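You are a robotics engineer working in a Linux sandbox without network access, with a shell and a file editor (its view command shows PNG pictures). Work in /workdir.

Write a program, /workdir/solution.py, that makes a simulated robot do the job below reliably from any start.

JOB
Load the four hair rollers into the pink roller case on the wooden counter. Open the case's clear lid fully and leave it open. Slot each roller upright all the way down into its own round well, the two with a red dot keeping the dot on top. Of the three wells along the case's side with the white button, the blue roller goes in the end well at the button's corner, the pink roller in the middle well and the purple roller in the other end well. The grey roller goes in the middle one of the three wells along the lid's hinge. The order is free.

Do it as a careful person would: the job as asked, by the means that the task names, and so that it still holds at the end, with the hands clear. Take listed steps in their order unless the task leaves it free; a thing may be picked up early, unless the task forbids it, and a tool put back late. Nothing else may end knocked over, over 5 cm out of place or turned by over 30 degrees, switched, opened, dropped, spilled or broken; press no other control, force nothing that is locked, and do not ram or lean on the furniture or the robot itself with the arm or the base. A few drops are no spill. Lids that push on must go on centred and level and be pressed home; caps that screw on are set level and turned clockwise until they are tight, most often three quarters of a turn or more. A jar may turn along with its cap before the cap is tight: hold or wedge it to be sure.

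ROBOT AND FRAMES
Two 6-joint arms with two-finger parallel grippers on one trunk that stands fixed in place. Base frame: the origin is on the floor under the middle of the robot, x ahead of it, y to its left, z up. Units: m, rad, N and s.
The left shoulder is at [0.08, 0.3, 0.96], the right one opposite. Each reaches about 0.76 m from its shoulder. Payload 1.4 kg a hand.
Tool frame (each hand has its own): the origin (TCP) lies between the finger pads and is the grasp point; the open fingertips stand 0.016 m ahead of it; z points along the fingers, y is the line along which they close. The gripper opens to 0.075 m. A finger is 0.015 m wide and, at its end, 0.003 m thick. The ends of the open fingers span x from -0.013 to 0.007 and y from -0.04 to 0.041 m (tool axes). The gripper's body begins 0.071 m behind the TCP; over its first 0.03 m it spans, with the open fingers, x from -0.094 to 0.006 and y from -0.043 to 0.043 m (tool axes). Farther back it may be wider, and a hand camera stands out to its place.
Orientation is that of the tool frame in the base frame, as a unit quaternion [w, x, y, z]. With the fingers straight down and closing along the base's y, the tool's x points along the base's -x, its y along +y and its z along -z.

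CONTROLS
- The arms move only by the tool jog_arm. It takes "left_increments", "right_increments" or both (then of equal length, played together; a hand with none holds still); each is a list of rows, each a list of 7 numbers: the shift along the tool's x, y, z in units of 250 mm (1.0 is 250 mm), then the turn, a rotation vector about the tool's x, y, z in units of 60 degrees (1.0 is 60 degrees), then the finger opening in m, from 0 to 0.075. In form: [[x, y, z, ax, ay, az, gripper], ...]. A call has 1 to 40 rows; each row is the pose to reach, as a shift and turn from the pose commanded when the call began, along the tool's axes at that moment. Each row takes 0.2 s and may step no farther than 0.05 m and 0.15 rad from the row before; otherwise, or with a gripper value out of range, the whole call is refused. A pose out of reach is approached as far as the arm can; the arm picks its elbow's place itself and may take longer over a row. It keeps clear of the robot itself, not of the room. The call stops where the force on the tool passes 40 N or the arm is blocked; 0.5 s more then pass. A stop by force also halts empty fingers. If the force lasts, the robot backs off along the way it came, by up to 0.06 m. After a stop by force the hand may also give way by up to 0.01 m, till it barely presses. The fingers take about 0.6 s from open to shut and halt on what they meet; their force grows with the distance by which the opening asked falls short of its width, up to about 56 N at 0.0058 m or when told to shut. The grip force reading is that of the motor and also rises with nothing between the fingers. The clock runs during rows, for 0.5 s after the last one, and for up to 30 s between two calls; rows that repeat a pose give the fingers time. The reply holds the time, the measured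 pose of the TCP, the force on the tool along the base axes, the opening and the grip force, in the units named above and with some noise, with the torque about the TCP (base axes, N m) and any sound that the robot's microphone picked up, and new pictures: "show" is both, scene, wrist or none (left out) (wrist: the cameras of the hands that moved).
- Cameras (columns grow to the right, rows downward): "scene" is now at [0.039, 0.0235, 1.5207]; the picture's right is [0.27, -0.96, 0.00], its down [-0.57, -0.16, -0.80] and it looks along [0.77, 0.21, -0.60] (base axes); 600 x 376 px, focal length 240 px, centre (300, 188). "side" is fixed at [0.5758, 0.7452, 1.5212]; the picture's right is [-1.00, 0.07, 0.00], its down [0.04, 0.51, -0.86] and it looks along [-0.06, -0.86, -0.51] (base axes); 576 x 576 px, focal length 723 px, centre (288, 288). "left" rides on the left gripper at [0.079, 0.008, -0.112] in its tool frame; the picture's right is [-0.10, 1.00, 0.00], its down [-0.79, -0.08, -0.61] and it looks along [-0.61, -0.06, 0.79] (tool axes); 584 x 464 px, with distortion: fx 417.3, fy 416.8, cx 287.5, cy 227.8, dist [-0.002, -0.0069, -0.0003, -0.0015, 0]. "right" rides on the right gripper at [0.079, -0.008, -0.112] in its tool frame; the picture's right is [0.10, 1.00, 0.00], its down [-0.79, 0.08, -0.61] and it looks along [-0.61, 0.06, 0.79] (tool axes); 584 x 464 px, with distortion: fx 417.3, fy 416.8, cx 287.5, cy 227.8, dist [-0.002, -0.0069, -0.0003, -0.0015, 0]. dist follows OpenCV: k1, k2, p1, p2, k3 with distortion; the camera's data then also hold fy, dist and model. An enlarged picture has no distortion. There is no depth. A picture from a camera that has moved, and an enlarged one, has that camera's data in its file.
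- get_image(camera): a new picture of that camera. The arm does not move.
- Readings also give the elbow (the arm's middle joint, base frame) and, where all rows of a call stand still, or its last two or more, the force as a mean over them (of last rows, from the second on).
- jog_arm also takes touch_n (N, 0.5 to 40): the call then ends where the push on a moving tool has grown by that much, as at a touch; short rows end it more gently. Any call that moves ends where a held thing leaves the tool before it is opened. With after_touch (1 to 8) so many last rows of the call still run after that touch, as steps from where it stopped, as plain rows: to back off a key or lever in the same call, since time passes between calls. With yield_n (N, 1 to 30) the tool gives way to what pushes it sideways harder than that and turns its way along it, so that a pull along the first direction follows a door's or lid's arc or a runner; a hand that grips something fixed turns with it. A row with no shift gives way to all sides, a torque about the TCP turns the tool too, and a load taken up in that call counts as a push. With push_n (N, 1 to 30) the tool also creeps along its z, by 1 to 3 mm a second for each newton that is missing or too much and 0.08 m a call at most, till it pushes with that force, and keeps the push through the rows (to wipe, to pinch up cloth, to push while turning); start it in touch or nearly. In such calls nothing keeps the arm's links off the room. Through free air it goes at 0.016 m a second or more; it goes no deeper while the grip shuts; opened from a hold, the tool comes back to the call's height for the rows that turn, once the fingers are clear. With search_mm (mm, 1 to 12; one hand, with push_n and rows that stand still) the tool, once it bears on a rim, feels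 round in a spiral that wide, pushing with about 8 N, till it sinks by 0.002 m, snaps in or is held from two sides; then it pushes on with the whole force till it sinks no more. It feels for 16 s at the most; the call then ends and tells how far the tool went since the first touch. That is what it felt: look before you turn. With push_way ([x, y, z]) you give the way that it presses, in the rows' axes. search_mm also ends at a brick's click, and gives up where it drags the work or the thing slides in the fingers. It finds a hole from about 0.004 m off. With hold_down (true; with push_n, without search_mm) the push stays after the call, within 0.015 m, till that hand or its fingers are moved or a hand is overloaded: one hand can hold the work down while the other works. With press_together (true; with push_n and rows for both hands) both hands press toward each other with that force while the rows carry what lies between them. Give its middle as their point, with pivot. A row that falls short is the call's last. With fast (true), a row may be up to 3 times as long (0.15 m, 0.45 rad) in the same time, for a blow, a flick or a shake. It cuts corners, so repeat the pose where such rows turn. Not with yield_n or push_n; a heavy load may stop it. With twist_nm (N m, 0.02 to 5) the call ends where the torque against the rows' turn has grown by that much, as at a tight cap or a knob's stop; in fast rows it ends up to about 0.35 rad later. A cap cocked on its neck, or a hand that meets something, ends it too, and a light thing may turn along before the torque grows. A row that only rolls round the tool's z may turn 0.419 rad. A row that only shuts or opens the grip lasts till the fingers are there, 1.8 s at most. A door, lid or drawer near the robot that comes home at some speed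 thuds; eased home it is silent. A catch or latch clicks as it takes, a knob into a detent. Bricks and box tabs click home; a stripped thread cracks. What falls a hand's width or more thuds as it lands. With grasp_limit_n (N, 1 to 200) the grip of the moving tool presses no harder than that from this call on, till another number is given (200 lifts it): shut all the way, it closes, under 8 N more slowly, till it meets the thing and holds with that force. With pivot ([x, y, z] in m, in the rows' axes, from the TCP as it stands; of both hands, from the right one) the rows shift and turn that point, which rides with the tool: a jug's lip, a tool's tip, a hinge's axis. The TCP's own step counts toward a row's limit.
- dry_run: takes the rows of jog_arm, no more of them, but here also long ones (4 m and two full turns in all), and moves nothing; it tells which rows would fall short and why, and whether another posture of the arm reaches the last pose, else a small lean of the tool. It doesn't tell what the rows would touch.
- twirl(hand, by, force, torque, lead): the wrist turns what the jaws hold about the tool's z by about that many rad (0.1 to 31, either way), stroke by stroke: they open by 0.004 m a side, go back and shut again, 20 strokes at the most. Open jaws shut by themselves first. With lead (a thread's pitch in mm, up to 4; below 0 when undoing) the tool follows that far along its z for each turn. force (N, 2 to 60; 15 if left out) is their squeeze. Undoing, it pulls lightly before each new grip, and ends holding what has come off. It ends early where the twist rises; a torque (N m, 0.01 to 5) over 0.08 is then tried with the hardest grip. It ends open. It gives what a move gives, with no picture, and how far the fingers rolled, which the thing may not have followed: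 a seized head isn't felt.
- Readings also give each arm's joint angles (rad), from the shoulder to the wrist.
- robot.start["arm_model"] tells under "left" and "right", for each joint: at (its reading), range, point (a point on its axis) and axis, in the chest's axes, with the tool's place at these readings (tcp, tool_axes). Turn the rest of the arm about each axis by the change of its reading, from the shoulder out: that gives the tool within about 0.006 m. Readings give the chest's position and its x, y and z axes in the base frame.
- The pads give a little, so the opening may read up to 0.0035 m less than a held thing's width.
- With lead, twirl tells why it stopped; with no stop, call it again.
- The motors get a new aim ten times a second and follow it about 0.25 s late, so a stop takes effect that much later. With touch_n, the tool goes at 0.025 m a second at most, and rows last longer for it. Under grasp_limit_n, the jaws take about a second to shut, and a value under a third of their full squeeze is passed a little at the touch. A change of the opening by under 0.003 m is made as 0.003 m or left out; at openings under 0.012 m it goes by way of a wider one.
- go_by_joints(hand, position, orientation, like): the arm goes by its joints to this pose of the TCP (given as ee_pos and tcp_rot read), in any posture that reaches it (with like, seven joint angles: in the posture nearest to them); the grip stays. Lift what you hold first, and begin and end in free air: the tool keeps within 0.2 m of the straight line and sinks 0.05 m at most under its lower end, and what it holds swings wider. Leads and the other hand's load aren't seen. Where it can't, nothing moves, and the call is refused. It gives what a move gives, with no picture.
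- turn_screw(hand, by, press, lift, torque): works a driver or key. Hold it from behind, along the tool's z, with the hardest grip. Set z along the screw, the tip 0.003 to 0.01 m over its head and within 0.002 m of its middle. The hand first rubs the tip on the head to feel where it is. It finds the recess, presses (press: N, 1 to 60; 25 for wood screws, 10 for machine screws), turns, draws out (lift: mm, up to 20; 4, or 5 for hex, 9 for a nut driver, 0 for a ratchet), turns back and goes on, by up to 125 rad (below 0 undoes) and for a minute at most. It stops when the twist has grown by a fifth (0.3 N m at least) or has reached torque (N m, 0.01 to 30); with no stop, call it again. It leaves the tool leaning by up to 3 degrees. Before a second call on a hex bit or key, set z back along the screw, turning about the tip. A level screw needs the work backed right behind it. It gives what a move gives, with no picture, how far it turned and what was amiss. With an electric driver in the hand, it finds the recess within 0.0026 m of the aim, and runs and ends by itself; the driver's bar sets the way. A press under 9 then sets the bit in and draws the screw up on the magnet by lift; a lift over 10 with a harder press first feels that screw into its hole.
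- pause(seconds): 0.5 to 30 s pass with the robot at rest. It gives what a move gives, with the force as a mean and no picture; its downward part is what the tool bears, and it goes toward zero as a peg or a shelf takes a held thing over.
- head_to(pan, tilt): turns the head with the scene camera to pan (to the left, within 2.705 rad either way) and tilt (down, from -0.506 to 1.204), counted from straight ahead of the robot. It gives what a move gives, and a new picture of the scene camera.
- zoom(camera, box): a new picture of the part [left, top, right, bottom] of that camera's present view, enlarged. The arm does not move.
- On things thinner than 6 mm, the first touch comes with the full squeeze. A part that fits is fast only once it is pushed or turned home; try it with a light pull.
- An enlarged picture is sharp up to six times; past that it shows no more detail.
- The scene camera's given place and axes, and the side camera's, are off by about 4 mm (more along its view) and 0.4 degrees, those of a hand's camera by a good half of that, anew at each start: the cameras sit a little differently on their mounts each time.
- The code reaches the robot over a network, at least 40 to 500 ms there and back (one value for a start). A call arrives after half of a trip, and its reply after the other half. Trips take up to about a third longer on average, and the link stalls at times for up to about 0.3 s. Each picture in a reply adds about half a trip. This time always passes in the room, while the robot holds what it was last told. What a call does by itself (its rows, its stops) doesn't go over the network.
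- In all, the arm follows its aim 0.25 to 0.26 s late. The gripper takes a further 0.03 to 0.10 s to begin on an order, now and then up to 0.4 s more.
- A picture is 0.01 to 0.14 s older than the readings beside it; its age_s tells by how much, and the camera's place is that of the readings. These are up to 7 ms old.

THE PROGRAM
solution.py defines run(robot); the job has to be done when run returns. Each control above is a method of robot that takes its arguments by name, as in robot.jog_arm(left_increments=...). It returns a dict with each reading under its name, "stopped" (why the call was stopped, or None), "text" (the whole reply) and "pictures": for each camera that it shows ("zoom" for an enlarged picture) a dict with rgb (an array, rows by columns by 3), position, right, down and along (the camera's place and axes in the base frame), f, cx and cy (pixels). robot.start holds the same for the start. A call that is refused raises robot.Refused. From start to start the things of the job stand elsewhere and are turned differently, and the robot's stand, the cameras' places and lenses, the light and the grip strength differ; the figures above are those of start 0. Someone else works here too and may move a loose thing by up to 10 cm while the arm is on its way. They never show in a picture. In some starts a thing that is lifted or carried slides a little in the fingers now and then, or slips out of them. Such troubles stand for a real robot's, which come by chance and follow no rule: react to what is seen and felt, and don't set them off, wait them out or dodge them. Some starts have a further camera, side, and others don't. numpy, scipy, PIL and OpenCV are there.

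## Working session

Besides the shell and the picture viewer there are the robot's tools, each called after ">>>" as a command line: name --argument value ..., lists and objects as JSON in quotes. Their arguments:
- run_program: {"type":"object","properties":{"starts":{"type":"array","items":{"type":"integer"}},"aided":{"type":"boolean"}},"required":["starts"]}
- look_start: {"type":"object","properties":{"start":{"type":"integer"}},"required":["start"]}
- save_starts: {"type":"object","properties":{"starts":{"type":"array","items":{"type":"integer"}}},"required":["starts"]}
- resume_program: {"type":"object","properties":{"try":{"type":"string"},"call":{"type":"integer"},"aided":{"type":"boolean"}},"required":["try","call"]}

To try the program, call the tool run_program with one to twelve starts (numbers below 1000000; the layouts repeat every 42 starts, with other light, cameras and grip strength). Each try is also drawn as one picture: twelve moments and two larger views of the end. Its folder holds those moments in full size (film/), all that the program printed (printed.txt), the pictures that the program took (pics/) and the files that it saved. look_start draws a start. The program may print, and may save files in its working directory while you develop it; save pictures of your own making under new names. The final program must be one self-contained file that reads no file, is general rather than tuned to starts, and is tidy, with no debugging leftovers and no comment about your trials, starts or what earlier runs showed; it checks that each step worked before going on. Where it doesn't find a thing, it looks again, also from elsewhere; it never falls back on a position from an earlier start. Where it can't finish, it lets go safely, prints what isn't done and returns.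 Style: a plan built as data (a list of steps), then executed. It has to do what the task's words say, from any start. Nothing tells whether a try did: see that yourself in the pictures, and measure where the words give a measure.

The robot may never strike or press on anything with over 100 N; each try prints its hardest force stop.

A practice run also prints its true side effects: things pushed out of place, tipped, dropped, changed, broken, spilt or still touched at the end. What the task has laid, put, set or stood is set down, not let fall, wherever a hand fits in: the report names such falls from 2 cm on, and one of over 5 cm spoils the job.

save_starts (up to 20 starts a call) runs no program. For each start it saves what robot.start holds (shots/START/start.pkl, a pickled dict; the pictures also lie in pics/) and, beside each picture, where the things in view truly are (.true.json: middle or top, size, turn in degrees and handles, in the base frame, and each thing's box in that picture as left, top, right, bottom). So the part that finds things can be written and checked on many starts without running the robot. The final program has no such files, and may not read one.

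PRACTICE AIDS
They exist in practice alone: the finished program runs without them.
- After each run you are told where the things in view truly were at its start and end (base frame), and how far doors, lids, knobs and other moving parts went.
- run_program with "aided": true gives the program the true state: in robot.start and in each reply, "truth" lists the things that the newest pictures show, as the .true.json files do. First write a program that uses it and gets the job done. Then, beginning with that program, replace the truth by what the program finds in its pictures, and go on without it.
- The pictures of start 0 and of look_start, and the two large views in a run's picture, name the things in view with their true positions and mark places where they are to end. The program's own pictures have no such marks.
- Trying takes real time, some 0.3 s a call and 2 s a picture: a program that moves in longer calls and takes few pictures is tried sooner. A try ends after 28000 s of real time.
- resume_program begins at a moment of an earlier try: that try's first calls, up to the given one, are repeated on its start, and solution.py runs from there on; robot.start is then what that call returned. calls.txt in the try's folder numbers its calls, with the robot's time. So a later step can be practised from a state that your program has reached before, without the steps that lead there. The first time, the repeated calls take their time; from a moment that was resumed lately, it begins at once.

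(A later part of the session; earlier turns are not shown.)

>>> run_program --starts '[3,4,5,7]'

```text
start 3: the program ran to its end; ended at 398 s after 215 calls; force stops 0; side effects: none; picture: runs/031_start3/film.png
truly, at the start (base frame, m): heated roller set lid middle [0.689, -0.01, 0.938], turned to -0.0 degrees (shut 0.0, open 105.0); heated roller middle [0.52, 0.013, 0.88], turned 168.0 degrees; back middle roller well top [0.736, -0.01, 0.885], turned -90.0 degrees; heated roller middle [0.575, 0.15, 0.88], turned 70.0 degrees; front left roller well top [0.684, 0.05, 0.885], turned -90.0 degrees; hair curler middle [0.576, -0.049, 0.88], turned 133.0 degrees; front middle roller well top [0.684, -0.01, 0.885], turned -90.0 degrees; hair curler middle [0.529, -0.183, 0.88], turned 24.0 degrees; front right roller well top [0.684, -0.07, 0.885], turned -90.0 degrees; morning pill organiser Sunday lid middle [0.525, 0.347, 0.872], turned to -0.0 degrees (shut 0.0, open 115.0); morning pill organiser Saturday lid middle [0.524, 0.378, 0.872], turned to -0.0 degrees (shut 0.0, open 115.0); morning pill organiser Friday lid middle [0.523, 0.409, 0.872], turned to -0.0 degrees (shut 0.0, open 115.0); morning pill organiser Thursday lid middle [0.522, 0.44, 0.872], turned to -0.0 degrees (shut 0.0, open 115.0); morning pill organiser middle [0.525, 0.44, 0.86], turned -88.0 degrees; morning pill organiser Wednesday lid middle [0.521, 0.471, 0.872], turned to -0.0 degrees (shut 0.0, open 115.0); morning pill organiser Tuesday lid middle [0.52, 0.502, 0.872], turned to -0.0 degrees (shut 0.0, open 115.0)
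truly, at the end (base frame, m): heated roller set lid middle [0.772, -0.01, 1.046], turned to 104.9 degrees (shut 0.0, open 105.0); heated roller middle [0.736, -0.01, 0.915], turned -163.0 degrees; back middle roller well top [0.736, -0.01, 0.885], turned -90.0 degrees; heated roller middle [0.684, 0.05, 0.915], turned 71.0 degrees; front left roller well top [0.684, 0.05, 0.885], turned -90.0 degrees; hair curler middle [0.682, -0.01, 0.915], turned 138.0 degrees; front middle roller well top [0.684, -0.01, 0.885], turned -90.0 degrees; hair curler middle [0.685, -0.07, 0.915], turned 13.0 degrees; front right roller well top [0.684, -0.07, 0.885], turned -90.0 degrees; morning pill organiser Saturday lid middle [0.524, 0.378, 0.872], turned to -0.0 degrees (shut 0.0, open 115.0); morning pill organiser Sunday lid middle [0.525, 0.347, 0.872], turned to -0.0 degrees (shut 0.0, open 115.0); morning pill organiser Friday lid middle [0.523, 0.409, 0.872], turned to -0.0 degrees (shut 0.0, open 115.0); morning pill organiser Thursday lid middle [0.522, 0.44, 0.872], turned to -0.0 degrees (shut 0.0, open 115.0); morning pill organiser middle [0.525, 0.44, 0.86], turned -88.0 degrees; saline cap middle [0.61, 0.44, 0.972], turned -90.0 degrees; saline bottle middle [0.61, 0.44, 0.909], turned -90.0 degrees
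truly, parts that move: heated roller set lid turns from 0 (shut) to 105 (open) degrees: -0 at the start, -0 to 105 on the way, 104.9 at the end; morning pill organiser Sunday lid turns from 0 (shut) to 115 (open) degrees: -0 at the start, -0 to -0 on the way, -0 at the end; morning pill organiser Saturday lid turns from 0 (shut) to 115 (open) degrees: -0 at the start, -0 to -0 on the way, -0 at the end; morning pill organiser Friday lid turns from 0 (shut) to 115 (open) degrees: -0 at the start, -0 to -0 on the way, -0 at the end; morning pill organiser Thursday lid turns from 0 (shut) to 115 (open) degrees: -0 at the start, -0 to -0 on the way, -0 at the end; morning pill organiser Wednesday lid turns from 0 (shut) to 115 (open) degrees: -0 at the start, -0 to -0 on the way, -0 at the end; morning pill organiser Tuesday lid turns from 0 (shut) to 115 (open) degrees: -0 at the start, -0 to -0 on the way, -0 at the end; heated roller set power button slides from 0 (shut) to 3 (open) mm: -0 at the start, -0 to -0 on the way, -0 at the end
Done: the lid is open and each roller is in its well

start 4: the program ran to its end; ended at 443 s after 240 calls; force stops 0; side effects: none; picture: runs/031_start4/film.png
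truly, at the start (base frame, m): heated roller set lid middle [0.689, -0.01, 0.938], turned to -0.0 degrees (shut 0.0, open 105.0); heated roller middle [0.52, 0.037, 0.88], turned -96.0 degrees; back middle roller well top [0.736, -0.01, 0.885], turned -90.0 degrees; heated roller middle [0.59, 0.154, 0.88], turned 146.0 degrees; front left roller well top [0.684, 0.05, 0.885], turned -90.0 degrees; hair curler middle [0.588, -0.02, 0.88], turned -166.0 degrees; front middle roller well top [0.684, -0.01, 0.885], turned -90.0 degrees; hair curler middle [0.675, -0.195, 0.88], turned 124.0 degrees; front right roller well top [0.684, -0.07, 0.885], turned -90.0 degrees; morning pill organiser Sunday lid middle [0.525, 0.347, 0.872], turned to -0.0 degrees (shut 0.0, open 115.0); morning pill organiser Friday lid middle [0.523, 0.409, 0.872], turned to -0.0 degrees (shut 0.0, open 115.0); morning pill organiser Thursday lid middle [0.522, 0.44, 0.872], turned to -0.0 degrees (shut 0.0, open 115.0); morning pill organiser middle [0.525, 0.44, 0.86], turned -88.0 degrees; morning pill organiser Wednesday lid middle [0.521, 0.471, 0.872], turned to -0.0 degrees (shut 0.0, open 115.0); morning pill organiser Tuesday lid middle [0.52, 0.502, 0.872], turned to -0.0 degrees (shut 0.0, open 115.0); saline bottle middle [0.61, 0.44, 0.909], turned -90.0 degrees
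truly, at the end (base frame, m): heated roller set lid middle [0.772, -0.01, 1.046], turned to 105.0 degrees (shut 0.0, open 105.0); heated roller middle [0.735, -0.01, 0.915], turned -99.0 degrees; back middle roller well top [0.736, -0.01, 0.885], turned -90.0 degrees; heated roller middle [0.683, 0.05, 0.915], turned 154.0 degrees; front left roller well top [0.684, 0.05, 0.885], turned -90.0 degrees; hair curler middle [0.685, -0.008, 0.915], turned -144.0 degrees; front middle roller well top [0.684, -0.01, 0.885], turned -90.0 degrees; hair curler middle [0.684, -0.069, 0.915], turned 125.0 degrees; front right roller well top [0.683, -0.07, 0.885], turned -90.0 degrees; morning pill organiser Saturday lid middle [0.524, 0.378, 0.872], turned to -0.0 degrees (shut 0.0, open 115.0); morning pill organiser Friday lid middle [0.523, 0.409, 0.872], turned to -0.0 degrees (shut 0.0, open 115.0); morning pill organiser Sunday lid middle [0.525, 0.347, 0.872], turned to -0.0 degrees (shut 0.0, open 115.0); morning pill organiser Thursday lid middle [0.522, 0.44, 0.872], turned to -0.0 degrees (shut 0.0, open 115.0); morning pill organiser Wednesday lid middle [0.521, 0.471, 0.872], turned to -0.0 degrees (shut 0.0, open 115.0); morning pill organiser middle [0.525, 0.44, 0.86], turned -88.0 degrees; morning pill organiser Tuesday lid middle [0.52, 0.502, 0.872], turned to -0.0 degrees (shut 0.0, open 115.0)
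truly, parts that move: heated roller set lid turns from 0 (shut) to 105 (open) degrees: -0 at the start, -0 to 105 on the way, 105 at the end; morning pill organiser Sunday lid turns from 0 (shut) to 115 (open) degrees: -0 at the start, -0 to -0 on the way, -0 at the end; morning pill organiser Friday lid turns from 0 (shut) to 115 (open) degrees: -0 at the start, -0 to -0 on the way, -0 at the end; morning pill organiser Thursday lid turns from 0 (shut) to 115 (open) degrees: -0 at the start, -0 to -0 on the way, -0 at the end; morning pill organiser Wednesday lid turns from 0 (shut) to 115 (open) degrees: -0 at the start, -0 to -0 on the way, -0 at the end; morning pill organiser Tuesday lid turns from 0 (shut) to 115 (open) degrees: -0 at the start, -0 to -0 on the way, -0 at the end; morning pill organiser Monday lid turns from 0 (shut) to 115 (open) degrees: -0 at the start, -0 to -0 on the way, -0 at the end; morning pill organiser Saturday lid turns from 0 (shut) to 115 (open) degrees: -0 at the start, -0 to -0 on the way, -0 at the end
Done: the lid is open and each roller is in its well

start 5: the program ran to its end; ended at 381 s after 220 calls; force stops 0; side effects: none; picture: runs/031_start5/film.png
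truly, at the start (base frame, m): heated roller set lid middle [0.689, -0.01, 0.938], turned to -0.0 degrees (shut 0.0, open 105.0); heated roller middle [0.511, 0.069, 0.88], turned 26.0 degrees; back middle roller well top [0.736, -0.01, 0.885], turned -90.0 degrees; heated roller middle [0.579, 0.143, 0.88], turned -22.0 degrees; front left roller well top [0.684, 0.05, 0.885], turned -90.0 degrees; hair curler middle [0.606, -0.075, 0.88], turned -79.0 degrees; front middle roller well top [0.684, -0.01, 0.885], turned -90.0 degrees; hair curler middle [0.505, -0.073, 0.88], turned -127.0 degrees; front right roller well top [0.684, -0.07, 0.885], turned -90.0 degrees; morning pill organiser Sunday lid middle [0.525, 0.347, 0.872], turned to -0.0 degrees (shut 0.0, open 115.0); morning pill organiser Friday lid middle [0.523, 0.409, 0.872], turned to -0.0 degrees (shut 0.0, open 115.0); morning pill organiser Thursday lid middle [0.522, 0.44, 0.872], turned to -0.0 degrees (shut 0.0, open 115.0); morning pill organiser middle [0.525, 0.44, 0.86], turned -88.0 degrees; morning pill organiser Wednesday lid middle [0.521, 0.471, 0.872], turned to -0.0 degrees (shut 0.0, open 115.0); morning pill organiser Tuesday lid middle [0.52, 0.502, 0.872], turned to -0.0 degrees (shut 0.0, open 115.0); saline bottle middle [0.61, 0.44, 0.909], turned -90.0 degrees
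truly, at the end (base frame, m): heated roller set lid middle [0.772, -0.01, 1.046], turned to 105.0 degrees (shut 0.0, open 105.0); heated roller middle [0.735, -0.01, 0.915], turned 22.0 degrees; back middle roller well top [0.736, -0.01, 0.885], turned -90.0 degrees; heated roller middle [0.684, 0.051, 0.915], turned -16.0 degrees; front left roller well top [0.684, 0.05, 0.885], turned -90.0 degrees; hair curler middle [0.684, -0.011, 0.915], turned -90.0 degrees; front middle roller well top [0.684, -0.01, 0.885], turned -90.0 degrees; hair curler middle [0.684, -0.068, 0.915], turned -155.0 degrees; front right roller well top [0.684, -0.07, 0.885], turned -90.0 degrees; morning pill organiser Saturday lid middle [0.524, 0.378, 0.872], turned to -0.0 degrees (shut 0.0, open 115.0); morning pill organiser Friday lid middle [0.523, 0.409, 0.872], turned to -0.0 degrees (shut 0.0, open 115.0); morning pill organiser Sunday lid middle [0.525, 0.347, 0.872], turned to -0.0 degrees (shut 0.0, open 115.0); morning pill organiser Thursday lid middle [0.522, 0.44, 0.872], turned to -0.0 degrees (shut 0.0, open 115.0); morning pill organiser middle [0.525, 0.44, 0.86], turned -88.0 degrees; morning pill organiser Tuesday lid middle [0.52, 0.502, 0.872], turned to -0.0 degrees (shut 0.0, open 115.0); saline cap middle [0.61, 0.44, 0.972], turned -90.0 degrees
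truly, parts that move: heated roller set lid turns from 0 (shut) to 105 (open) degrees: -0 at the start, -0 to 105 on the way, 105 at the end; morning pill organiser Sunday lid turns from 0 (shut) to 115 (open) degrees: -0 at the start, -0 to -0 on the way, -0 at the end; morning pill organiser Friday lid turns from 0 (shut) to 115 (open) degrees: -0 at the start, -0 to -0 on the way, -0 at the end; morning pill organiser Thursday lid turns from 0 (shut) to 115 (open) degrees: -0 at the start, -0 to -0 on the way, -0 at the end; morning pill organiser Wednesday lid turns from 0 (shut) to 115 (open) degrees: -0 at the start, -0 to -0 on the way, -0 at the end; morning pill organiser Tuesday lid turns from 0 (shut) to 115 (open) degrees: -0 at the start, -0 to -0 on the way, -0 at the end; morning pill organiser Monday lid turns from 0 (shut) to 115 (open) degrees: -0 at the start, -0 to -0 on the way, -0 at the end; morning pill organiser Saturday lid turns from 0 (shut) to 115 (open) degrees: -0 at the start, -0 to -0 on the way, -0 at the end
Done: the lid is open and each roller is in its well

start 7: the program ran to its end; ended at 428 s after 217 calls; force stops 0; side effects: none; picture: runs/031_start7/film.png
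truly, at the start (base frame, m): heated roller set lid middle [0.689, -0.01, 0.938], turned to -0.0 degrees (shut 0.0, open 105.0); heated roller middle [0.515, 0.057, 0.88], turned 162.0 degrees; back middle roller well top [0.736, -0.01, 0.885], turned -90.0 degrees; heated roller middle [0.577, 0.168, 0.88], turned 176.0 degrees; front left roller well top [0.684, 0.05, 0.885], turned -90.0 degrees; hair curler middle [0.533, -0.029, 0.88], turned -41.0 degrees; hair curler middle [0.569, -0.125, 0.88], turned -110.0 degrees; front right roller well top [0.684, -0.07, 0.885], turned -90.0 degrees; morning pill organiser Thursday lid middle [0.522, 0.44, 0.872], turned to -0.0 degrees (shut 0.0, open 115.0); morning pill organiser middle [0.525, 0.44, 0.86], turned -88.0 degrees; morning pill organiser Wednesday lid middle [0.521, 0.471, 0.872], turned to -0.0 degrees (shut 0.0, open 115.0); morning pill organiser Tuesday lid middle [0.52, 0.502, 0.872], turned to -0.0 degrees (shut 0.0, open 115.0); morning pill organiser Monday lid middle [0.519, 0.533, 0.872], turned to -0.0 degrees (shut 0.0, open 115.0); face cloth middle [0.595, -0.48, 0.855], its own corners [[0.474, -0.424, 0.853], [0.474, -0.427, 0.859], [0.713, -0.429, 0.859], [0.714, -0.426, 0.853]], 59% lying open; inhaler cup middle [0.62, 0.53, 0.885], turned -90.0 degrees; first aid unit top drawer middle [0.667, 0.29, 0.707], slid to 0.0 (shut 0.0, open 0.36)
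truly, at the end (base frame, m): heated roller set lid middle [0.773, -0.01, 1.046], turned to 105.0 degrees (shut 0.0, open 105.0); heated roller middle [0.736, -0.01, 0.915], turned -180.0 degrees; back middle roller well top [0.736, -0.011, 0.885], turned -90.0 degrees; heated roller middle [0.683, 0.049, 0.915], turned -166.0 degrees; front left roller well top [0.684, 0.049, 0.885], turned -90.0 degrees; hair curler middle [0.684, -0.007, 0.915], turned -43.0 degrees; front middle roller well top [0.684, -0.011, 0.885], turned -90.0 degrees; hair curler middle [0.683, -0.072, 0.915], turned -124.0 degrees; front right roller well top [0.685, -0.071, 0.885], turned -90.0 degrees; morning pill organiser Saturday lid middle [0.524, 0.378, 0.872], turned to -0.0 degrees (shut 0.0, open 115.0); morning pill organiser Friday lid middle [0.523, 0.409, 0.872], turned to -0.0 degrees (shut 0.0, open 115.0); morning pill organiser Sunday lid middle [0.525, 0.347, 0.872], turned to -0.0 degrees (shut 0.0, open 115.0); morning pill organiser Thursday lid middle [0.522, 0.44, 0.872], turned to -0.0 degrees (shut 0.0, open 115.0); morning pill organiser Wednesday lid middle [0.521, 0.471, 0.872], turned to -0.0 degrees (shut 0.0, open 115.0); morning pill organiser middle [0.525, 0.44, 0.86], turned -88.0 degrees; morning pill organiser Tuesday lid middle [0.52, 0.502, 0.872], turned to -0.0 degrees (shut 0.0, open 115.0)
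truly, parts that move: heated roller set lid turns from 0 (shut) to 105 (open) degrees: -0 at the start, -0 to 105 on the way, 105 at the end; morning pill organiser Thursday lid turns from 0 (shut) to 115 (open) degrees: -0 at the start, -0 to -0 on the way, -0 at the end; morning pill organiser Wednesday lid turns from 0 (shut) to 115 (open) degrees: -0 at the start, -0 to -0 on the way, -0 at the end; morning pill organiser Tuesday lid turns from 0 (shut) to 115 (open) degrees: -0 at the start, -0 to -0 on the way, -0 at the end; morning pill organiser Monday lid turns from 0 (shut) to 115 (open) degrees: -0 at the start, -0 to -0 on the way, -0 at the end; first aid unit top drawer slides from 0 (shut) to 360 (open) mm: 0 at the start, 0 to 0 on the way, 0 at the end; kettle switch turns from 0 (shut) to 14 (open) degrees: 0 at the start, 0 to 0 on the way, 0 at the end; morning pill organiser Saturday lid turns from 0 (shut) to 115 (open) degrees: -0 at the start, -0 to -0 on the way, -0 at the end
Done: the lid is open and each roller is in its well
```

>>> run_program --starts '[32,33,34,35,36,37,38,39,40,41]'

```text
start 32: the program ran to its end; ended at 378 s after 208 calls; force stops 0; side effects: none; picture: runs/032_start32/film.png
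truly, at the start (base frame, m): heated roller set lid middle [0.689, 0.09, 0.938], turned to -0.0 degrees (shut 0.0, open 105.0); heated roller middle [0.542, 0.145, 0.88], turned 123.0 degrees; back middle roller well top [0.736, 0.09, 0.885], turned -90.0 degrees; heated roller middle [0.565, 0.211, 0.88], turned -24.0 degrees; front left roller well top [0.684, 0.15, 0.885], turned -90.0 degrees; hair curler middle [0.556, 0.079, 0.88], turned 30.0 degrees; front middle roller well top [0.684, 0.09, 0.885], turned -90.0 degrees; hair curler middle [0.583, -0.061, 0.88], turned -158.0 degrees; front right roller well top [0.684, 0.03, 0.885], turned -90.0 degrees; morning pill organiser Sunday lid middle [0.525, 0.447, 0.872], turned to -0.0 degrees (shut 0.0, open 115.0); face cloth middle [0.595, -0.38, 0.855], its own corners [[0.474, -0.324, 0.853], [0.474, -0.327, 0.859], [0.713, -0.329, 0.859], [0.714, -0.326, 0.853]], 59% lying open; morning pill organiser Saturday lid middle [0.524, 0.478, 0.872], turned to -0.0 degrees (shut 0.0, open 115.0); morning pill organiser Friday lid middle [0.523, 0.509, 0.872], turned to -0.0 degrees (shut 0.0, open 115.0); morning pill organiser Thursday lid middle [0.522, 0.54, 0.872], turned to -0.0 degrees (shut 0.0, open 115.0); morning pill organiser middle [0.525, 0.54, 0.86], turned -88.0 degrees; morning pill organiser Wednesday lid middle [0.521, 0.571, 0.872], turned to -0.0 degrees (shut 0.0, open 115.0)
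truly, at the end (base frame, m): heated roller set lid middle [0.772, 0.09, 1.046], turned to 105.0 degrees (shut 0.0, open 105.0); heated roller middle [0.736, 0.09, 0.915], turned 132.0 degrees; back middle roller well top [0.736, 0.09, 0.885], turned -90.0 degrees; heated roller middle [0.684, 0.15, 0.915], turned -17.0 degrees; front left roller well top [0.684, 0.15, 0.885], turned -90.0 degrees; hair curler middle [0.685, 0.087, 0.915], turned 59.0 degrees; front middle roller well top [0.684, 0.09, 0.885], turned -90.0 degrees; hair curler middle [0.686, 0.03, 0.915], turned -161.0 degrees; front right roller well top [0.684, 0.03, 0.885], turned -90.0 degrees; morning pill organiser Sunday lid middle [0.525, 0.447, 0.872], turned to -0.0 degrees (shut 0.0, open 115.0); morning pill organiser Friday lid middle [0.523, 0.509, 0.872], turned to -0.0 degrees (shut 0.0, open 115.0); morning pill organiser middle [0.525, 0.54, 0.86], turned -88.0 degrees; face cloth middle [0.595, -0.38, 0.855], its own corners [[0.474, -0.324, 0.853], [0.474, -0.327, 0.859], [0.713, -0.329, 0.859], [0.714, -0.326, 0.853]], 59% lying open; bath brush middle [0.35, -0.499, 1.355], turned 180.0 degrees; saline cap middle [0.61, 0.54, 0.972], turned -90.0 degrees; saline bottle middle [0.61, 0.54, 0.909], turned -90.0 degrees
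truly, parts that move: heated roller set lid turns from 0 (shut) to 105 (open) degrees: -0 at the start, -0 to 105 on the way, 105 at the end; morning pill organiser Sunday lid turns from 0 (shut) to 115 (open) degrees: -0 at the start, -0 to -0 on the way, -0 at the end; morning pill organiser Saturday lid turns from 0 (shut) to 115 (open) degrees: -0 at the start, -0 to -0 on the way, -0 at the end; morning pill organiser Friday lid turns from 0 (shut) to 115 (open) degrees: -0 at the start, -0 to -0 on the way, -0 at the end; morning pill organiser Thursday lid turns from 0 (shut) to 115 (open) degrees: -0 at the start, -0 to -0 on the way, -0 at the end; morning pill organiser Wednesday lid turns from 0 (shut) to 115 (open) degrees: -0 at the start, -0 to -0 on the way, -0 at the end; aroma diffuser power button slides from 0 (shut) to 3 (open) mm: -0 at the start, -0 to -0 on the way, -0 at the end; aroma diffuser lid turns from 0 (shut) to 105 (open) degrees: -0 at the start, -0 to -0 on the way, -0 at the end
Done: the lid is open and each roller is in its well

start 33: the program ran to its end; ended at 414 s after 215 calls; force stops 0; side effects: none; picture: runs/032_start33/film.png
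truly, at the start (base frame, m): heated roller set lid middle [0.689, -0.01, 0.938], turned to -0.0 degrees (shut 0.0, open 105.0); heated roller middle [0.507, 0.071, 0.88], turned -62.0 degrees; back middle roller well top [0.736, -0.01, 0.885], turned -90.0 degrees; heated roller middle [0.594, 0.158, 0.88], turned -71.0 degrees; front left roller well top [0.684, 0.05, 0.885], turned -90.0 degrees; hair curler middle [0.552, -0.033, 0.88], turned 27.0 degrees; front middle roller well top [0.684, -0.01, 0.885], turned -90.0 degrees; hair curler middle [0.585, -0.195, 0.88], turned 121.0 degrees; front right roller well top [0.684, -0.07, 0.885], turned -90.0 degrees; morning pill organiser Sunday lid middle [0.525, 0.347, 0.872], turned to -0.0 degrees (shut 0.0, open 115.0); morning pill organiser Friday lid middle [0.523, 0.409, 0.872], turned to -0.0 degrees (shut 0.0, open 115.0); morning pill organiser Thursday lid middle [0.522, 0.44, 0.872], turned to -0.0 degrees (shut 0.0, open 115.0); morning pill organiser middle [0.525, 0.44, 0.86], turned -88.0 degrees; morning pill organiser Wednesday lid middle [0.521, 0.471, 0.872], turned to -0.0 degrees (shut 0.0, open 115.0); morning pill organiser Tuesday lid middle [0.52, 0.502, 0.872], turned to -0.0 degrees (shut 0.0, open 115.0); saline bottle middle [0.61, 0.44, 0.909], turned -90.0 degrees
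truly, at the end (base frame, m): heated roller set lid middle [0.772, -0.01, 1.046], turned to 105.0 degrees (shut 0.0, open 105.0); heated roller middle [0.735, -0.011, 0.915], turned -72.0 degrees; back middle roller well top [0.735, -0.01, 0.885], turned -90.0 degrees; heated roller middle [0.683, 0.05, 0.915], turned -79.0 degrees; front left roller well top [0.683, 0.05, 0.885], turned -90.0 degrees; hair curler middle [0.687, -0.01, 0.915], turned 49.0 degrees; front middle roller well top [0.683, -0.01, 0.885], turned -90.0 degrees; hair curler middle [0.685, -0.07, 0.915], turned 123.0 degrees; front right roller well top [0.683, -0.07, 0.885], turned -90.0 degrees; morning pill organiser Saturday lid middle [0.524, 0.378, 0.872], turned to -0.0 degrees (shut 0.0, open 115.0); morning pill organiser Friday lid middle [0.523, 0.409, 0.872], turned to -0.0 degrees (shut 0.0, open 115.0); morning pill organiser Sunday lid middle [0.525, 0.347, 0.872], turned to -0.0 degrees (shut 0.0, open 115.0); morning pill organiser Thursday lid middle [0.522, 0.44, 0.872], turned to -0.0 degrees (shut 0.0, open 115.0); morning pill organiser middle [0.525, 0.44, 0.86], turned -88.0 degrees; morning pill organiser Tuesday lid middle [0.52, 0.502, 0.872], turned to -0.0 degrees (shut 0.0, open 115.0); saline cap middle [0.61, 0.44, 0.972], turned -90.0 degrees
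truly, parts that move: heated roller set lid turns from 0 (shut) to 105 (open) degrees: -0 at the start, -0 to 105 on the way, 105 at the end; morning pill organiser Sunday lid turns from 0 (shut) to 115 (open) degrees: -0 at the start, -0 to -0 on the way, -0 at the end; morning pill organiser Friday lid turns from 0 (shut) to 115 (open) degrees: -0 at the start, -0 to -0 on the way, -0 at the end; morning pill organiser Thursday lid turns from 0 (shut) to 115 (open) degrees: -0 at the start, -0 to -0 on the way, -0 at the end; morning pill organiser Wednesday lid turns from 0 (shut) to 115 (open) degrees: -0 at the start, -0 to -0 on the way, -0 at the end; morning pill organiser Tuesday lid turns from 0 (shut) to 115 (open) degrees: -0 at the start, -0 to -0 on the way, -0 at the end; morning pill organiser Monday lid turns from 0 (shut) to 115 (open) degrees: -0 at the start, -0 to -0 on the way, -0 at the end; morning pill organiser Saturday lid turns from 0 (shut) to 115 (open) degrees: -0 at the start, -0 to -0 on the way, -0 at the end
Done: the lid is open and each roller is in its well

start 34: the program ran to its end; ended at 425 s after 211 calls; force stops 0; side effects: none; picture: runs/032_start34/film.png
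truly, at the start (base frame, m): heated roller set lid middle [0.689, 0.04, 0.938], turned to -0.0 degrees (shut 0.0, open 105.0); heated roller middle [0.506, 0.067, 0.88], turned -4.0 degrees; back middle roller well top [0.736, 0.04, 0.885], turned -90.0 degrees; heated roller middle [0.545, 0.203, 0.88], turned 52.0 degrees; front left roller well top [0.684, 0.1, 0.885], turned -90.0 degrees; hair curler middle [0.611, 0.001, 0.88], turned -84.0 degrees; front middle roller well top [0.684, 0.04, 0.885], turned -90.0 degrees; hair curler middle [0.709, -0.164, 0.88], turned 62.0 degrees; front right roller well top [0.684, -0.02, 0.885], turned -90.0 degrees; morning pill organiser Saturday lid middle [0.524, 0.428, 0.872], turned to -0.0 degrees (shut 0.0, open 115.0); morning pill organiser Friday lid middle [0.523, 0.459, 0.872], turned to -0.0 degrees (shut 0.0, open 115.0); morning pill organiser Thursday lid middle [0.522, 0.49, 0.872], turned to -0.0 degrees (shut 0.0, open 115.0); morning pill organiser middle [0.525, 0.49, 0.86], turned -88.0 degrees; face cloth middle [0.595, -0.43, 0.855], its own corners [[0.474, -0.374, 0.853], [0.474, -0.377, 0.859], [0.713, -0.379, 0.859], [0.714, -0.376, 0.853]], 59% lying open; morning pill organiser Wednesday lid middle [0.521, 0.521, 0.872], turned to -0.0 degrees (shut 0.0, open 115.0); saline bottle middle [0.61, 0.49, 0.909], turned -90.0 degrees
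truly, at the end (base frame, m): heated roller set lid middle [0.772, 0.04, 1.046], turned to 105.0 degrees (shut 0.0, open 105.0); heated roller middle [0.736, 0.04, 0.915], turned -7.0 degrees; back middle roller well top [0.736, 0.04, 0.885], turned -90.0 degrees; heated roller middle [0.684, 0.1, 0.915], turned 71.0 degrees; front left roller well top [0.684, 0.1, 0.885], turned -90.0 degrees; hair curler middle [0.685, 0.042, 0.915], turned -72.0 degrees; front middle roller well top [0.684, 0.04, 0.885], turned -90.0 degrees; hair curler middle [0.685, -0.021, 0.915], turned 56.0 degrees; front right roller well top [0.684, -0.02, 0.885], turned -90.0 degrees; morning pill organiser Sunday lid middle [0.525, 0.397, 0.872], turned to -0.0 degrees (shut 0.0, open 115.0); morning pill organiser Saturday lid middle [0.524, 0.428, 0.872], turned to -0.0 degrees (shut 0.0, open 115.0); morning pill organiser Friday lid middle [0.523, 0.459, 0.872], turned to -0.0 degrees (shut 0.0, open 115.0); morning pill organiser middle [0.525, 0.49, 0.86], turned -88.0 degrees; face cloth middle [0.595, -0.43, 0.855], its own corners [[0.474, -0.374, 0.853], [0.474, -0.377, 0.859], [0.713, -0.379, 0.859], [0.714, -0.376, 0.853]], 59% lying open; saline cap middle [0.61, 0.49, 0.972], turned -90.0 degrees; saline bottle middle [0.61, 0.49, 0.909], turned -90.0 degrees
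truly, parts that move: heated roller set lid turns from 0 (shut) to 105 (open) degrees: -0 at the start, -0 to 105 on the way, 105 at the end; morning pill organiser Saturday lid turns from 0 (shut) to 115 (open) degrees: -0 at the start, -0 to -0 on the way, -0 at the end; morning pill organiser Friday lid turns from 0 (shut) to 115 (open) degrees: -0 at the start, -0 to -0 on the way, -0 at the end; morning pill organiser Thursday lid turns from 0 (shut) to 115 (open) degrees: -0 at the start, -0 to -0 on the way, -0 at the end; morning pill organiser Wednesday lid turns from 0 (shut) to 115 (open) degrees: -0 at the start, -0 to -0 on the way, -0 at the end; morning pill organiser Sunday lid turns from 0 (shut) to 115 (open) degrees: -0 at the start, -0 to -0 on the way, -0 at the end; aroma diffuser power button slides from 0 (shut) to 3 (open) mm: -0 at the start, -0 to -0 on the way, -0 at the end; aroma diffuser lid turns from 0 (shut) to 105 (open) degrees: -0 at the start, -0 to -0 on the way, -0 at the end
the purple roller was moved
Done: the lid is open and each roller is in its well

start 35: the program ran to its end; ended at 426 s after 215 calls; force stops 0; side effects: none; picture: runs/032_start35/film.png
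truly, at the start (base frame, m): heated roller set lid middle [0.689, -0.01, 0.938], turned to -0.0 degrees (shut 0.0, open 105.0); heated roller middle [0.549, -0.001, 0.88], turned 127.0 degrees; back middle roller well top [0.736, -0.01, 0.885], turned -90.0 degrees; heated roller middle [0.581, 0.153, 0.88], turned 141.0 degrees; front left roller well top [0.684, 0.05, 0.885], turned -90.0 degrees; hair curler middle [0.515, -0.059, 0.88], turned 129.0 degrees; front middle roller well top [0.684, -0.01, 0.885], turned -90.0 degrees; hair curler middle [0.573, -0.252, 0.88], turned -69.0 degrees; morning pill organiser Sunday lid middle [0.525, 0.347, 0.872], turned to -0.0 degrees (shut 0.0, open 115.0); morning pill organiser Friday lid middle [0.523, 0.409, 0.872], turned to -0.0 degrees (shut 0.0, open 115.0); morning pill organiser Thursday lid middle [0.522, 0.44, 0.872], turned to -0.0 degrees (shut 0.0, open 115.0); morning pill organiser middle [0.525, 0.44, 0.86], turned -88.0 degrees; morning pill organiser Wednesday lid middle [0.521, 0.471, 0.872], turned to -0.0 degrees (shut 0.0, open 115.0); morning pill organiser Tuesday lid middle [0.52, 0.502, 0.872], turned to -0.0 degrees (shut 0.0, open 115.0); saline bottle middle [0.61, 0.44, 0.909], turned -90.0 degrees; morning pill organiser Monday lid middle [0.519, 0.533, 0.872], turned to -0.0 degrees (shut 0.0, open 115.0)
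truly, at the end (base frame, m): heated roller set lid middle [0.772, -0.01, 1.046], turned to 105.0 degrees (shut 0.0, open 105.0); heated roller middle [0.736, -0.01, 0.915], turned 147.0 degrees; back middle roller well top [0.736, -0.01, 0.885], turned -90.0 degrees; heated roller middle [0.684, 0.051, 0.915], turned 155.0 degrees; front left roller well top [0.684, 0.05, 0.885], turned -90.0 degrees; hair curler middle [0.684, -0.01, 0.915], turned 149.0 degrees; front middle roller well top [0.684, -0.01, 0.885], turned -90.0 degrees; hair curler middle [0.685, -0.07, 0.915], turned -60.0 degrees; front right roller well top [0.684, -0.07, 0.885], turned -90.0 degrees; morning pill organiser Saturday lid middle [0.524, 0.378, 0.872], turned to -0.0 degrees (shut 0.0, open 115.0); morning pill organiser Friday lid middle [0.523, 0.409, 0.872], turned to -0.0 degrees (shut 0.0, open 115.0); morning pill organiser Sunday lid middle [0.525, 0.347, 0.872], turned to -0.0 degrees (shut 0.0, open 115.0); morning pill organiser Thursday lid middle [0.522, 0.44, 0.872], turned to -0.0 degrees (shut 0.0, open 115.0); morning pill organiser middle [0.525, 0.44, 0.86], turned -88.0 degrees; morning pill organiser Tuesday lid middle [0.52, 0.502, 0.872], turned to -0.0 degrees (shut 0.0, open 115.0); saline cap middle [0.61, 0.44, 0.972], turned -90.0 degrees
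truly, parts that move: heated roller set lid turns from 0 (shut) to 105 (open) degrees: -0 at the start, -0 to 105 on the way, 105 at the end; morning pill organiser Sunday lid turns from 0 (shut) to 115 (open) degrees: -0 at the start, -0 to -0 on the way, -0 at the end; morning pill organiser Friday lid turns from 0 (shut) to 115 (open) degrees: -0 at the start, -0 to -0 on the way, -0 at the end; morning pill organiser Thursday lid turns from 0 (shut) to 115 (open) degrees: -0 at the start, -0 to -0 on the way, -0 at the end; morning pill organiser Wednesday lid turns from 0 (shut) to 115 (open) degrees: -0 at the start, -0 to -0 on the way, -0 at the end; morning pill organiser Tuesday lid turns from 0 (shut) to 115 (open) degrees: -0 at the start, -0 to -0 on the way, -0 at the end; morning pill organiser Monday lid turns from 0 (shut) to 115 (open) degrees: -0 at the start, -0 to -0 on the way, -0 at the end; morning pill organiser Saturday lid turns from 0 (shut) to 115 (open) degrees: -0 at the start, -0 to -0 on the way, -0 at the end
Done: the lid is open and each roller is in its well

start 36: the program ran to its end; ended at 376 s after 210 calls; force stops 0; side effects: none; picture: runs/032_start36/film.png
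truly, at the start (base frame, m): heated roller set lid middle [0.689, -0.01, 0.938], turned to -0.0 degrees (shut 0.0, open 105.0); heated roller middle [0.515, 0.052, 0.88], turned -88.0 degrees; back middle roller well top [0.736, -0.01, 0.885], turned -90.0 degrees; heated roller middle [0.585, 0.173, 0.88], turned -162.0 degrees; front left roller well top [0.684, 0.05, 0.885], turned -90.0 degrees; hair curler middle [0.504, -0.17, 0.88], turned -11.0 degrees; front middle roller well top [0.684, -0.01, 0.885], turned -90.0 degrees; hair curler middle [0.56, -0.081, 0.88], turned 87.0 degrees; front right roller well top [0.684, -0.07, 0.885], turned -90.0 degrees; morning pill organiser Sunday lid middle [0.525, 0.347, 0.872], turned to -0.0 degrees (shut 0.0, open 115.0); morning pill organiser Saturday lid middle [0.524, 0.378, 0.872], turned to -0.0 degrees (shut 0.0, open 115.0); morning pill organiser Friday lid middle [0.523, 0.409, 0.872], turned to -0.0 degrees (shut 0.0, open 115.0); morning pill organiser Thursday lid middle [0.522, 0.44, 0.872], turned to -0.0 degrees (shut 0.0, open 115.0); morning pill organiser middle [0.525, 0.44, 0.86], turned -88.0 degrees; morning pill organiser Wednesday lid middle [0.521, 0.471, 0.872], turned to -0.0 degrees (shut 0.0, open 115.0); morning pill organiser Tuesday lid middle [0.52, 0.502, 0.872], turned to -0.0 degrees (shut 0.0, open 115.0)
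truly, at the end (base frame, m): heated roller set lid middle [0.772, -0.01, 1.046], turned to 105.0 degrees (shut 0.0, open 105.0); heated roller middle [0.736, -0.01, 0.915], turned -124.0 degrees; back middle roller well top [0.736, -0.01, 0.885], turned -90.0 degrees; heated roller middle [0.684, 0.05, 0.915], turned -162.0 degrees; front left roller well top [0.684, 0.05, 0.885], turned -90.0 degrees; hair curler middle [0.683, -0.012, 0.915], turned 17.0 degrees; front middle roller well top [0.684, -0.01, 0.885], turned -90.0 degrees; hair curler middle [0.686, -0.07, 0.915], turned 68.0 degrees; front right roller well top [0.684, -0.07, 0.885], turned -90.0 degrees; morning pill organiser Saturday lid middle [0.524, 0.378, 0.872], turned to -0.0 degrees (shut 0.0, open 115.0); morning pill organiser Friday lid middle [0.523, 0.409, 0.872], turned to -0.0 degrees (shut 0.0, open 115.0); morning pill organiser Sunday lid middle [0.525, 0.347, 0.872], turned to -0.0 degrees (shut 0.0, open 115.0); morning pill organiser Thursday lid middle [0.522, 0.44, 0.872], turned to -0.0 degrees (shut 0.0, open 115.0); morning pill organiser middle [0.525, 0.44, 0.86], turned -88.0 degrees; morning pill organiser Tuesday lid middle [0.52, 0.502, 0.872], turned to -0.0 degrees (shut 0.0, open 115.0); saline cap middle [0.61, 0.44, 0.972], turned -90.0 degrees
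truly, parts that move: heated roller set lid turns from 0 (shut) to 105 (open) degrees: -0 at the start, -0 to 105 on the way, 105 at the end; morning pill organiser Sunday lid turns from 0 (shut) to 115 (open) degrees: -0 at the start, -0 to -0 on the way, -0 at the end; morning pill organiser Saturday lid turns from 0 (shut) to 115 (open) degrees: -0 at the start, -0 to -0 on the way, -0 at the end; morning pill organiser Friday lid turns from 0 (shut) to 115 (open) degrees: -0 at the start, -0 to -0 on the way, -0 at the end; morning pill organiser Thursday lid turns from 0 (shut) to 115 (open) degrees: -0 at the start, -0 to -0 on the way, -0 at the end; morning pill organiser Wednesday lid turns from 0 (shut) to 115 (open) degrees: -0 at the start, -0 to -0 on the way, -0 at the end; morning pill organiser Tuesday lid turns from 0 (shut) to 115 (open) degrees: -0 at the start, -0 to -0 on the way, -0 at the end; heated roller set power button slides from 0 (shut) to 3 (open) mm: -0 at the start, -0 to -0 on the way, -0 at the end
Done: the lid is open and each roller is in its well

start 37: the program ran to its end; ended at 404 s after 213 calls; force stops 0; side effects: none; picture: runs/032_start37/film.png
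truly, at the start (base frame, m): heated roller set lid middle [0.689, -0.01, 0.938], turned to -0.0 degrees (shut 0.0, open 105.0); heated roller middle [0.53, 0.026, 0.88], turned 15.0 degrees; back middle roller well top [0.736, -0.01, 0.885], turned -90.0 degrees; heated roller middle [0.584, 0.146, 0.88], turned 49.0 degrees; front left roller well top [0.684, 0.05, 0.885], turned -90.0 degrees; hair curler middle [0.564, -0.174, 0.88], turned 44.0 degrees; front middle roller well top [0.684, -0.01, 0.885], turned -90.0 degrees; hair curler middle [0.647, -0.189, 0.88], turned 174.0 degrees; front right roller well top [0.684, -0.07, 0.885], turned -90.0 degrees; morning pill organiser Sunday lid middle [0.525, 0.347, 0.872], turned to -0.0 degrees (shut 0.0, open 115.0); morning pill organiser Friday lid middle [0.523, 0.409, 0.872], turned to -0.0 degrees (shut 0.0, open 115.0); morning pill organiser Thursday lid middle [0.522, 0.44, 0.872], turned to -0.0 degrees (shut 0.0, open 115.0); morning pill organiser middle [0.525, 0.44, 0.86], turned -88.0 degrees; morning pill organiser Wednesday lid middle [0.521, 0.471, 0.872], turned to -0.0 degrees (shut 0.0, open 115.0); morning pill organiser Tuesday lid middle [0.52, 0.502, 0.872], turned to -0.0 degrees (shut 0.0, open 115.0); morning pill organiser Monday lid middle [0.519, 0.533, 0.872], turned to -0.0 degrees (shut 0.0, open 115.0)
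truly, at the end (base frame, m): heated roller set lid middle [0.772, -0.01, 1.046], turned to 105.0 degrees (shut 0.0, open 105.0); heated roller middle [0.736, -0.01, 0.915], turned -5.0 degrees; back middle roller well top [0.736, -0.01, 0.885], turned -90.0 degrees; heated roller middle [0.684, 0.05, 0.915], turned 69.0 degrees; front left roller well top [0.684, 0.05, 0.885], turned -90.0 degrees; hair curler middle [0.686, -0.008, 0.915], turned 64.0 degrees; front middle roller well top [0.684, -0.01, 0.885], turned -90.0 degrees; hair curler middle [0.684, -0.07, 0.915], turned 163.0 degrees; front right roller well top [0.684, -0.07, 0.885], turned -90.0 degrees; morning pill organiser Saturday lid middle [0.524, 0.378, 0.872], turned to -0.0 degrees (shut 0.0, open 115.0); morning pill organiser Friday lid middle [0.523, 0.409, 0.872], turned to -0.0 degrees (shut 0.0, open 115.0); morning pill organiser Sunday lid middle [0.525, 0.347, 0.872], turned to -0.0 degrees (shut 0.0, open 115.0); morning pill organiser Thursday lid middle [0.522, 0.44, 0.872], turned to -0.0 degrees (shut 0.0, open 115.0); morning pill organiser Wednesday lid middle [0.521, 0.471, 0.872], turned to -0.0 degrees (shut 0.0, open 115.0); morning pill organiser middle [0.525, 0.44, 0.86], turned -88.0 degrees; saline cap middle [0.61, 0.44, 0.972], turned -90.0 degrees
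truly, parts that move: heated roller set lid turns from 0 (shut) to 105 (open) degrees: -0 at the start, -0 to 105 on the way, 105 at the end; morning pill organiser Sunday lid turns from 0 (shut) to 115 (open) degrees: -0 at the start, -0 to -0 on the way, -0 at the end; morning pill organiser Friday lid turns from 0 (shut) to 115 (open) degrees: -0 at the start, -0 to -0 on the way, -0 at the end; morning pill organiser Thursday lid turns from 0 (shut) to 115 (open) degrees: -0 at the start, -0 to -0 on the way, -0 at the end; morning pill organiser Wednesday lid turns from 0 (shut) to 115 (open) degrees: -0 at the start, -0 to -0 on the way, -0 at the end; morning pill organiser Tuesday lid turns from 0 (shut) to 115 (open) degrees: -0 at the start, -0 to -0 on the way, -0 at the end; morning pill organiser Monday lid turns from 0 (shut) to 115 (open) degrees: -0 at the start, -0 to -0 on the way, -0 at the end; morning pill organiser Saturday lid turns from 0 (shut) to 115 (open) degrees: -0 at the start, -0 to -0 on the way, -0 at the end
Done: the lid is open and each roller is in its well

start 38: the program ran to its end; ended at 446 s after 210 calls; force stops 0; side effects: none; picture: runs/032_start38/film.png
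truly, at the start (base frame, m): heated roller set lid middle [0.689, -0.01, 0.938], turned to -0.0 degrees (shut 0.0, open 105.0); heated roller middle [0.546, 0.064, 0.88], turned 40.0 degrees; heated roller middle [0.599, 0.148, 0.88], turned 98.0 degrees; front left roller well top [0.684, 0.05, 0.885], turned -90.0 degrees; hair curler middle [0.535, -0.206, 0.88], turned 176.0 degrees; front middle roller well top [0.684, -0.01, 0.885], turned -90.0 degrees; hair curler middle [0.599, -0.209, 0.88], turned 119.0 degrees; front right roller well top [0.684, -0.07, 0.885], turned -90.0 degrees; morning pill organiser Sunday lid middle [0.525, 0.347, 0.872], turned to -0.0 degrees (shut 0.0, open 115.0); morning pill organiser Friday lid middle [0.523, 0.409, 0.872], turned to -0.0 degrees (shut 0.0, open 115.0); morning pill organiser Thursday lid middle [0.522, 0.44, 0.872], turned to -0.0 degrees (shut 0.0, open 115.0); morning pill organiser middle [0.525, 0.44, 0.86], turned -88.0 degrees; morning pill organiser Wednesday lid middle [0.521, 0.471, 0.872], turned to -0.0 degrees (shut 0.0, open 115.0); morning pill organiser Tuesday lid middle [0.52, 0.502, 0.872], turned to -0.0 degrees (shut 0.0, open 115.0); saline bottle middle [0.61, 0.44, 0.909], turned -90.0 degrees; morning pill organiser Monday lid middle [0.519, 0.533, 0.872], turned to -0.0 degrees (shut 0.0, open 115.0)
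truly, at the end (base frame, m): heated roller set lid middle [0.772, -0.01, 1.046], turned to 105.0 degrees (shut 0.0, open 105.0); heated roller middle [0.736, -0.01, 0.915], turned 14.0 degrees; heated roller middle [0.684, 0.05, 0.915], turned 104.0 degrees; front left roller well top [0.684, 0.05, 0.885], turned -90.0 degrees; hair curler middle [0.685, -0.009, 0.915], turned -169.0 degrees; front middle roller well top [0.684, -0.01, 0.885], turned -90.0 degrees; hair curler middle [0.684, -0.069, 0.915], turned 114.0 degrees; front right roller well top [0.684, -0.07, 0.885], turned -90.0 degrees; morning pill organiser Saturday lid middle [0.524, 0.378, 0.872], turned to -0.0 degrees (shut 0.0, open 115.0); morning pill organiser Friday lid middle [0.523, 0.409, 0.872], turned to -0.0 degrees (shut 0.0, open 115.0); morning pill organiser Sunday lid middle [0.525, 0.347, 0.872], turned to -0.0 degrees (shut 0.0, open 115.0); morning pill organiser Thursday lid middle [0.522, 0.44, 0.872], turned to -0.0 degrees (shut 0.0, open 115.0); morning pill organiser middle [0.525, 0.44, 0.86], turned -88.0 degrees; morning pill organiser Tuesday lid middle [0.52, 0.502, 0.872], turned to -0.0 degrees (shut 0.0, open 115.0); saline cap middle [0.61, 0.44, 0.972], turned -90.0 degrees; saline bottle middle [0.61, 0.44, 0.909], turned -90.0 degrees
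truly, parts that move: heated roller set lid turns from 0 (shut) to 105 (open) degrees: -0 at the start, -0 to 105 on the way, 105 at the end; morning pill organiser Sunday lid turns from 0 (shut) to 115 (open) degrees: -0 at the start, -0 to -0 on the way, -0 at the end; morning pill organiser Friday lid turns from 0 (shut) to 115 (open) degrees: -0 at the start, -0 to -0 on the way, -0 at the end; morning pill organiser Thursday lid turns from 0 (shut) to 115 (open) degrees: -0 at the start, -0 to -0 on the way, -0 at the end; morning pill organiser Wednesday lid turns from 0 (shut) to 115 (open) degrees: -0 at the start, -0 to -0 on the way, -0 at the end; morning pill organiser Tuesday lid turns from 0 (shut) to 115 (open) degrees: -0 at the start, -0 to -0 on the way, -0 at the end; morning pill organiser Monday lid turns from 0 (shut) to 115 (open) degrees: -0 at the start, -0 to -0 on the way, -0 at the end; morning pill organiser Saturday lid turns from 0 (shut) to 115 (open) degrees: -0 at the start, -0 to -0 on the way, -0 at the end
Done: the lid is open and each roller is in its well

start 39: the program ran to its end; ended at 394 s after 213 calls; force stops 0; side effects: none; picture: runs/032_start39/film.png
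truly, at the start (base frame, m): heated roller set lid middle [0.689, -0.06, 0.938], turned to -0.0 degrees (shut 0.0, open 105.0); heated roller middle [0.557, -0.036, 0.88], turned -106.0 degrees; back middle roller well top [0.736, -0.06, 0.885], turned -90.0 degrees; heated roller middle [0.605, 0.086, 0.88], turned 132.0 degrees; front left roller well top [0.684, 0.0, 0.885], turned -90.0 degrees; hair curler middle [0.548, -0.204, 0.88], turned 110.0 degrees; front middle roller well top [0.684, -0.06, 0.885], turned -90.0 degrees; hair curler middle [0.623, -0.244, 0.88], turned -31.0 degrees; front right roller well top [0.684, -0.12, 0.885], turned -90.0 degrees; morning pill organiser Sunday lid middle [0.525, 0.297, 0.872], turned to -0.0 degrees (shut 0.0, open 115.0); morning pill organiser Saturday lid middle [0.524, 0.328, 0.872], turned to -0.0 degrees (shut 0.0, open 115.0); morning pill organiser Friday lid middle [0.523, 0.359, 0.872], turned to -0.0 degrees (shut 0.0, open 115.0); morning pill organiser middle [0.525, 0.39, 0.86], turned -88.0 degrees; morning pill organiser Wednesday lid middle [0.521, 0.421, 0.872], turned to -0.0 degrees (shut 0.0, open 115.0); morning pill organiser Tuesday lid middle [0.52, 0.452, 0.872], turned to -0.0 degrees (shut 0.0, open 115.0); morning pill organiser Monday lid middle [0.519, 0.483, 0.872], turned to -0.0 degrees (shut 0.0, open 115.0)
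truly, at the end (base frame, m): heated roller set lid middle [0.772, -0.06, 1.046], turned to 105.0 degrees (shut 0.0, open 105.0); heated roller middle [0.736, -0.06, 0.915], turned -133.0 degrees; heated roller middle [0.684, 0.0, 0.915], turned 108.0 degrees; front left roller well top [0.684, 0.0, 0.885], turned -90.0 degrees; hair curler middle [0.686, -0.06, 0.915], turned 126.0 degrees; front middle roller well top [0.684, -0.06, 0.885], turned -90.0 degrees; hair curler middle [0.684, -0.118, 0.915], turned -29.0 degrees; front right roller well top [0.684, -0.12, 0.885], turned -90.0 degrees; morning pill organiser Thursday lid middle [0.522, 0.39, 0.872], turned to -0.0 degrees (shut 0.0, open 115.0); morning pill organiser Friday lid middle [0.523, 0.359, 0.872], turned to -0.0 degrees (shut 0.0, open 115.0); morning pill organiser Wednesday lid middle [0.521, 0.421, 0.872], turned to -0.0 degrees (shut 0.0, open 115.0); morning pill organiser Saturday lid middle [0.524, 0.328, 0.872], turned to -0.0 degrees (shut 0.0, open 115.0); morning pill organiser Tuesday lid middle [0.52, 0.452, 0.872], turned to -0.0 degrees (shut 0.0, open 115.0); morning pill organiser middle [0.525, 0.39, 0.86], turned -88.0 degrees; morning pill organiser Sunday lid middle [0.525, 0.297, 0.872], turned to -0.0 degrees (shut 0.0, open 115.0); saline cap middle [0.61, 0.39, 0.972], turned -90.0 degrees
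truly, parts that move: heated roller set lid turns from 0 (shut) to 105 (open) degrees: -0 at the start, -0 to 105 on the way, 105 at the end; morning pill organiser Sunday lid turns from 0 (shut) to 115 (open) degrees: -0 at the start, -0 to -0 on the way, -0 at the end; morning pill organiser Saturday lid turns from 0 (shut) to 115 (open) degrees: -0 at the start, -0 to -0 on the way, -0 at the end; morning pill organiser Friday lid turns from 0 (shut) to 115 (open) degrees: -0 at the start, -0 to -0 on the way, -0 at the end; morning pill organiser Wednesday lid turns from 0 (shut) to 115 (open) degrees: -0 at the start, -0 to -0 on the way, -0 at the end; morning pill organiser Tuesday lid turns from 0 (shut) to 115 (open) degrees: -0 at the start, -0 to -0 on the way, -0 at the end; morning pill organiser Monday lid turns from 0 (shut) to 115 (open) degrees: -0 at the start, -0 to -0 on the way, -0 at the end; morning pill organiser Thursday lid turns from 0 (shut) to 115 (open) degrees: -0 at the start, -0 to -0 on the way, -0 at the end
Done: the lid is open and each roller is in its well

start 40: the program ran to its end; ended at 386 s after 212 calls; force stops 0; side effects: none; picture: runs/032_start40/film.png
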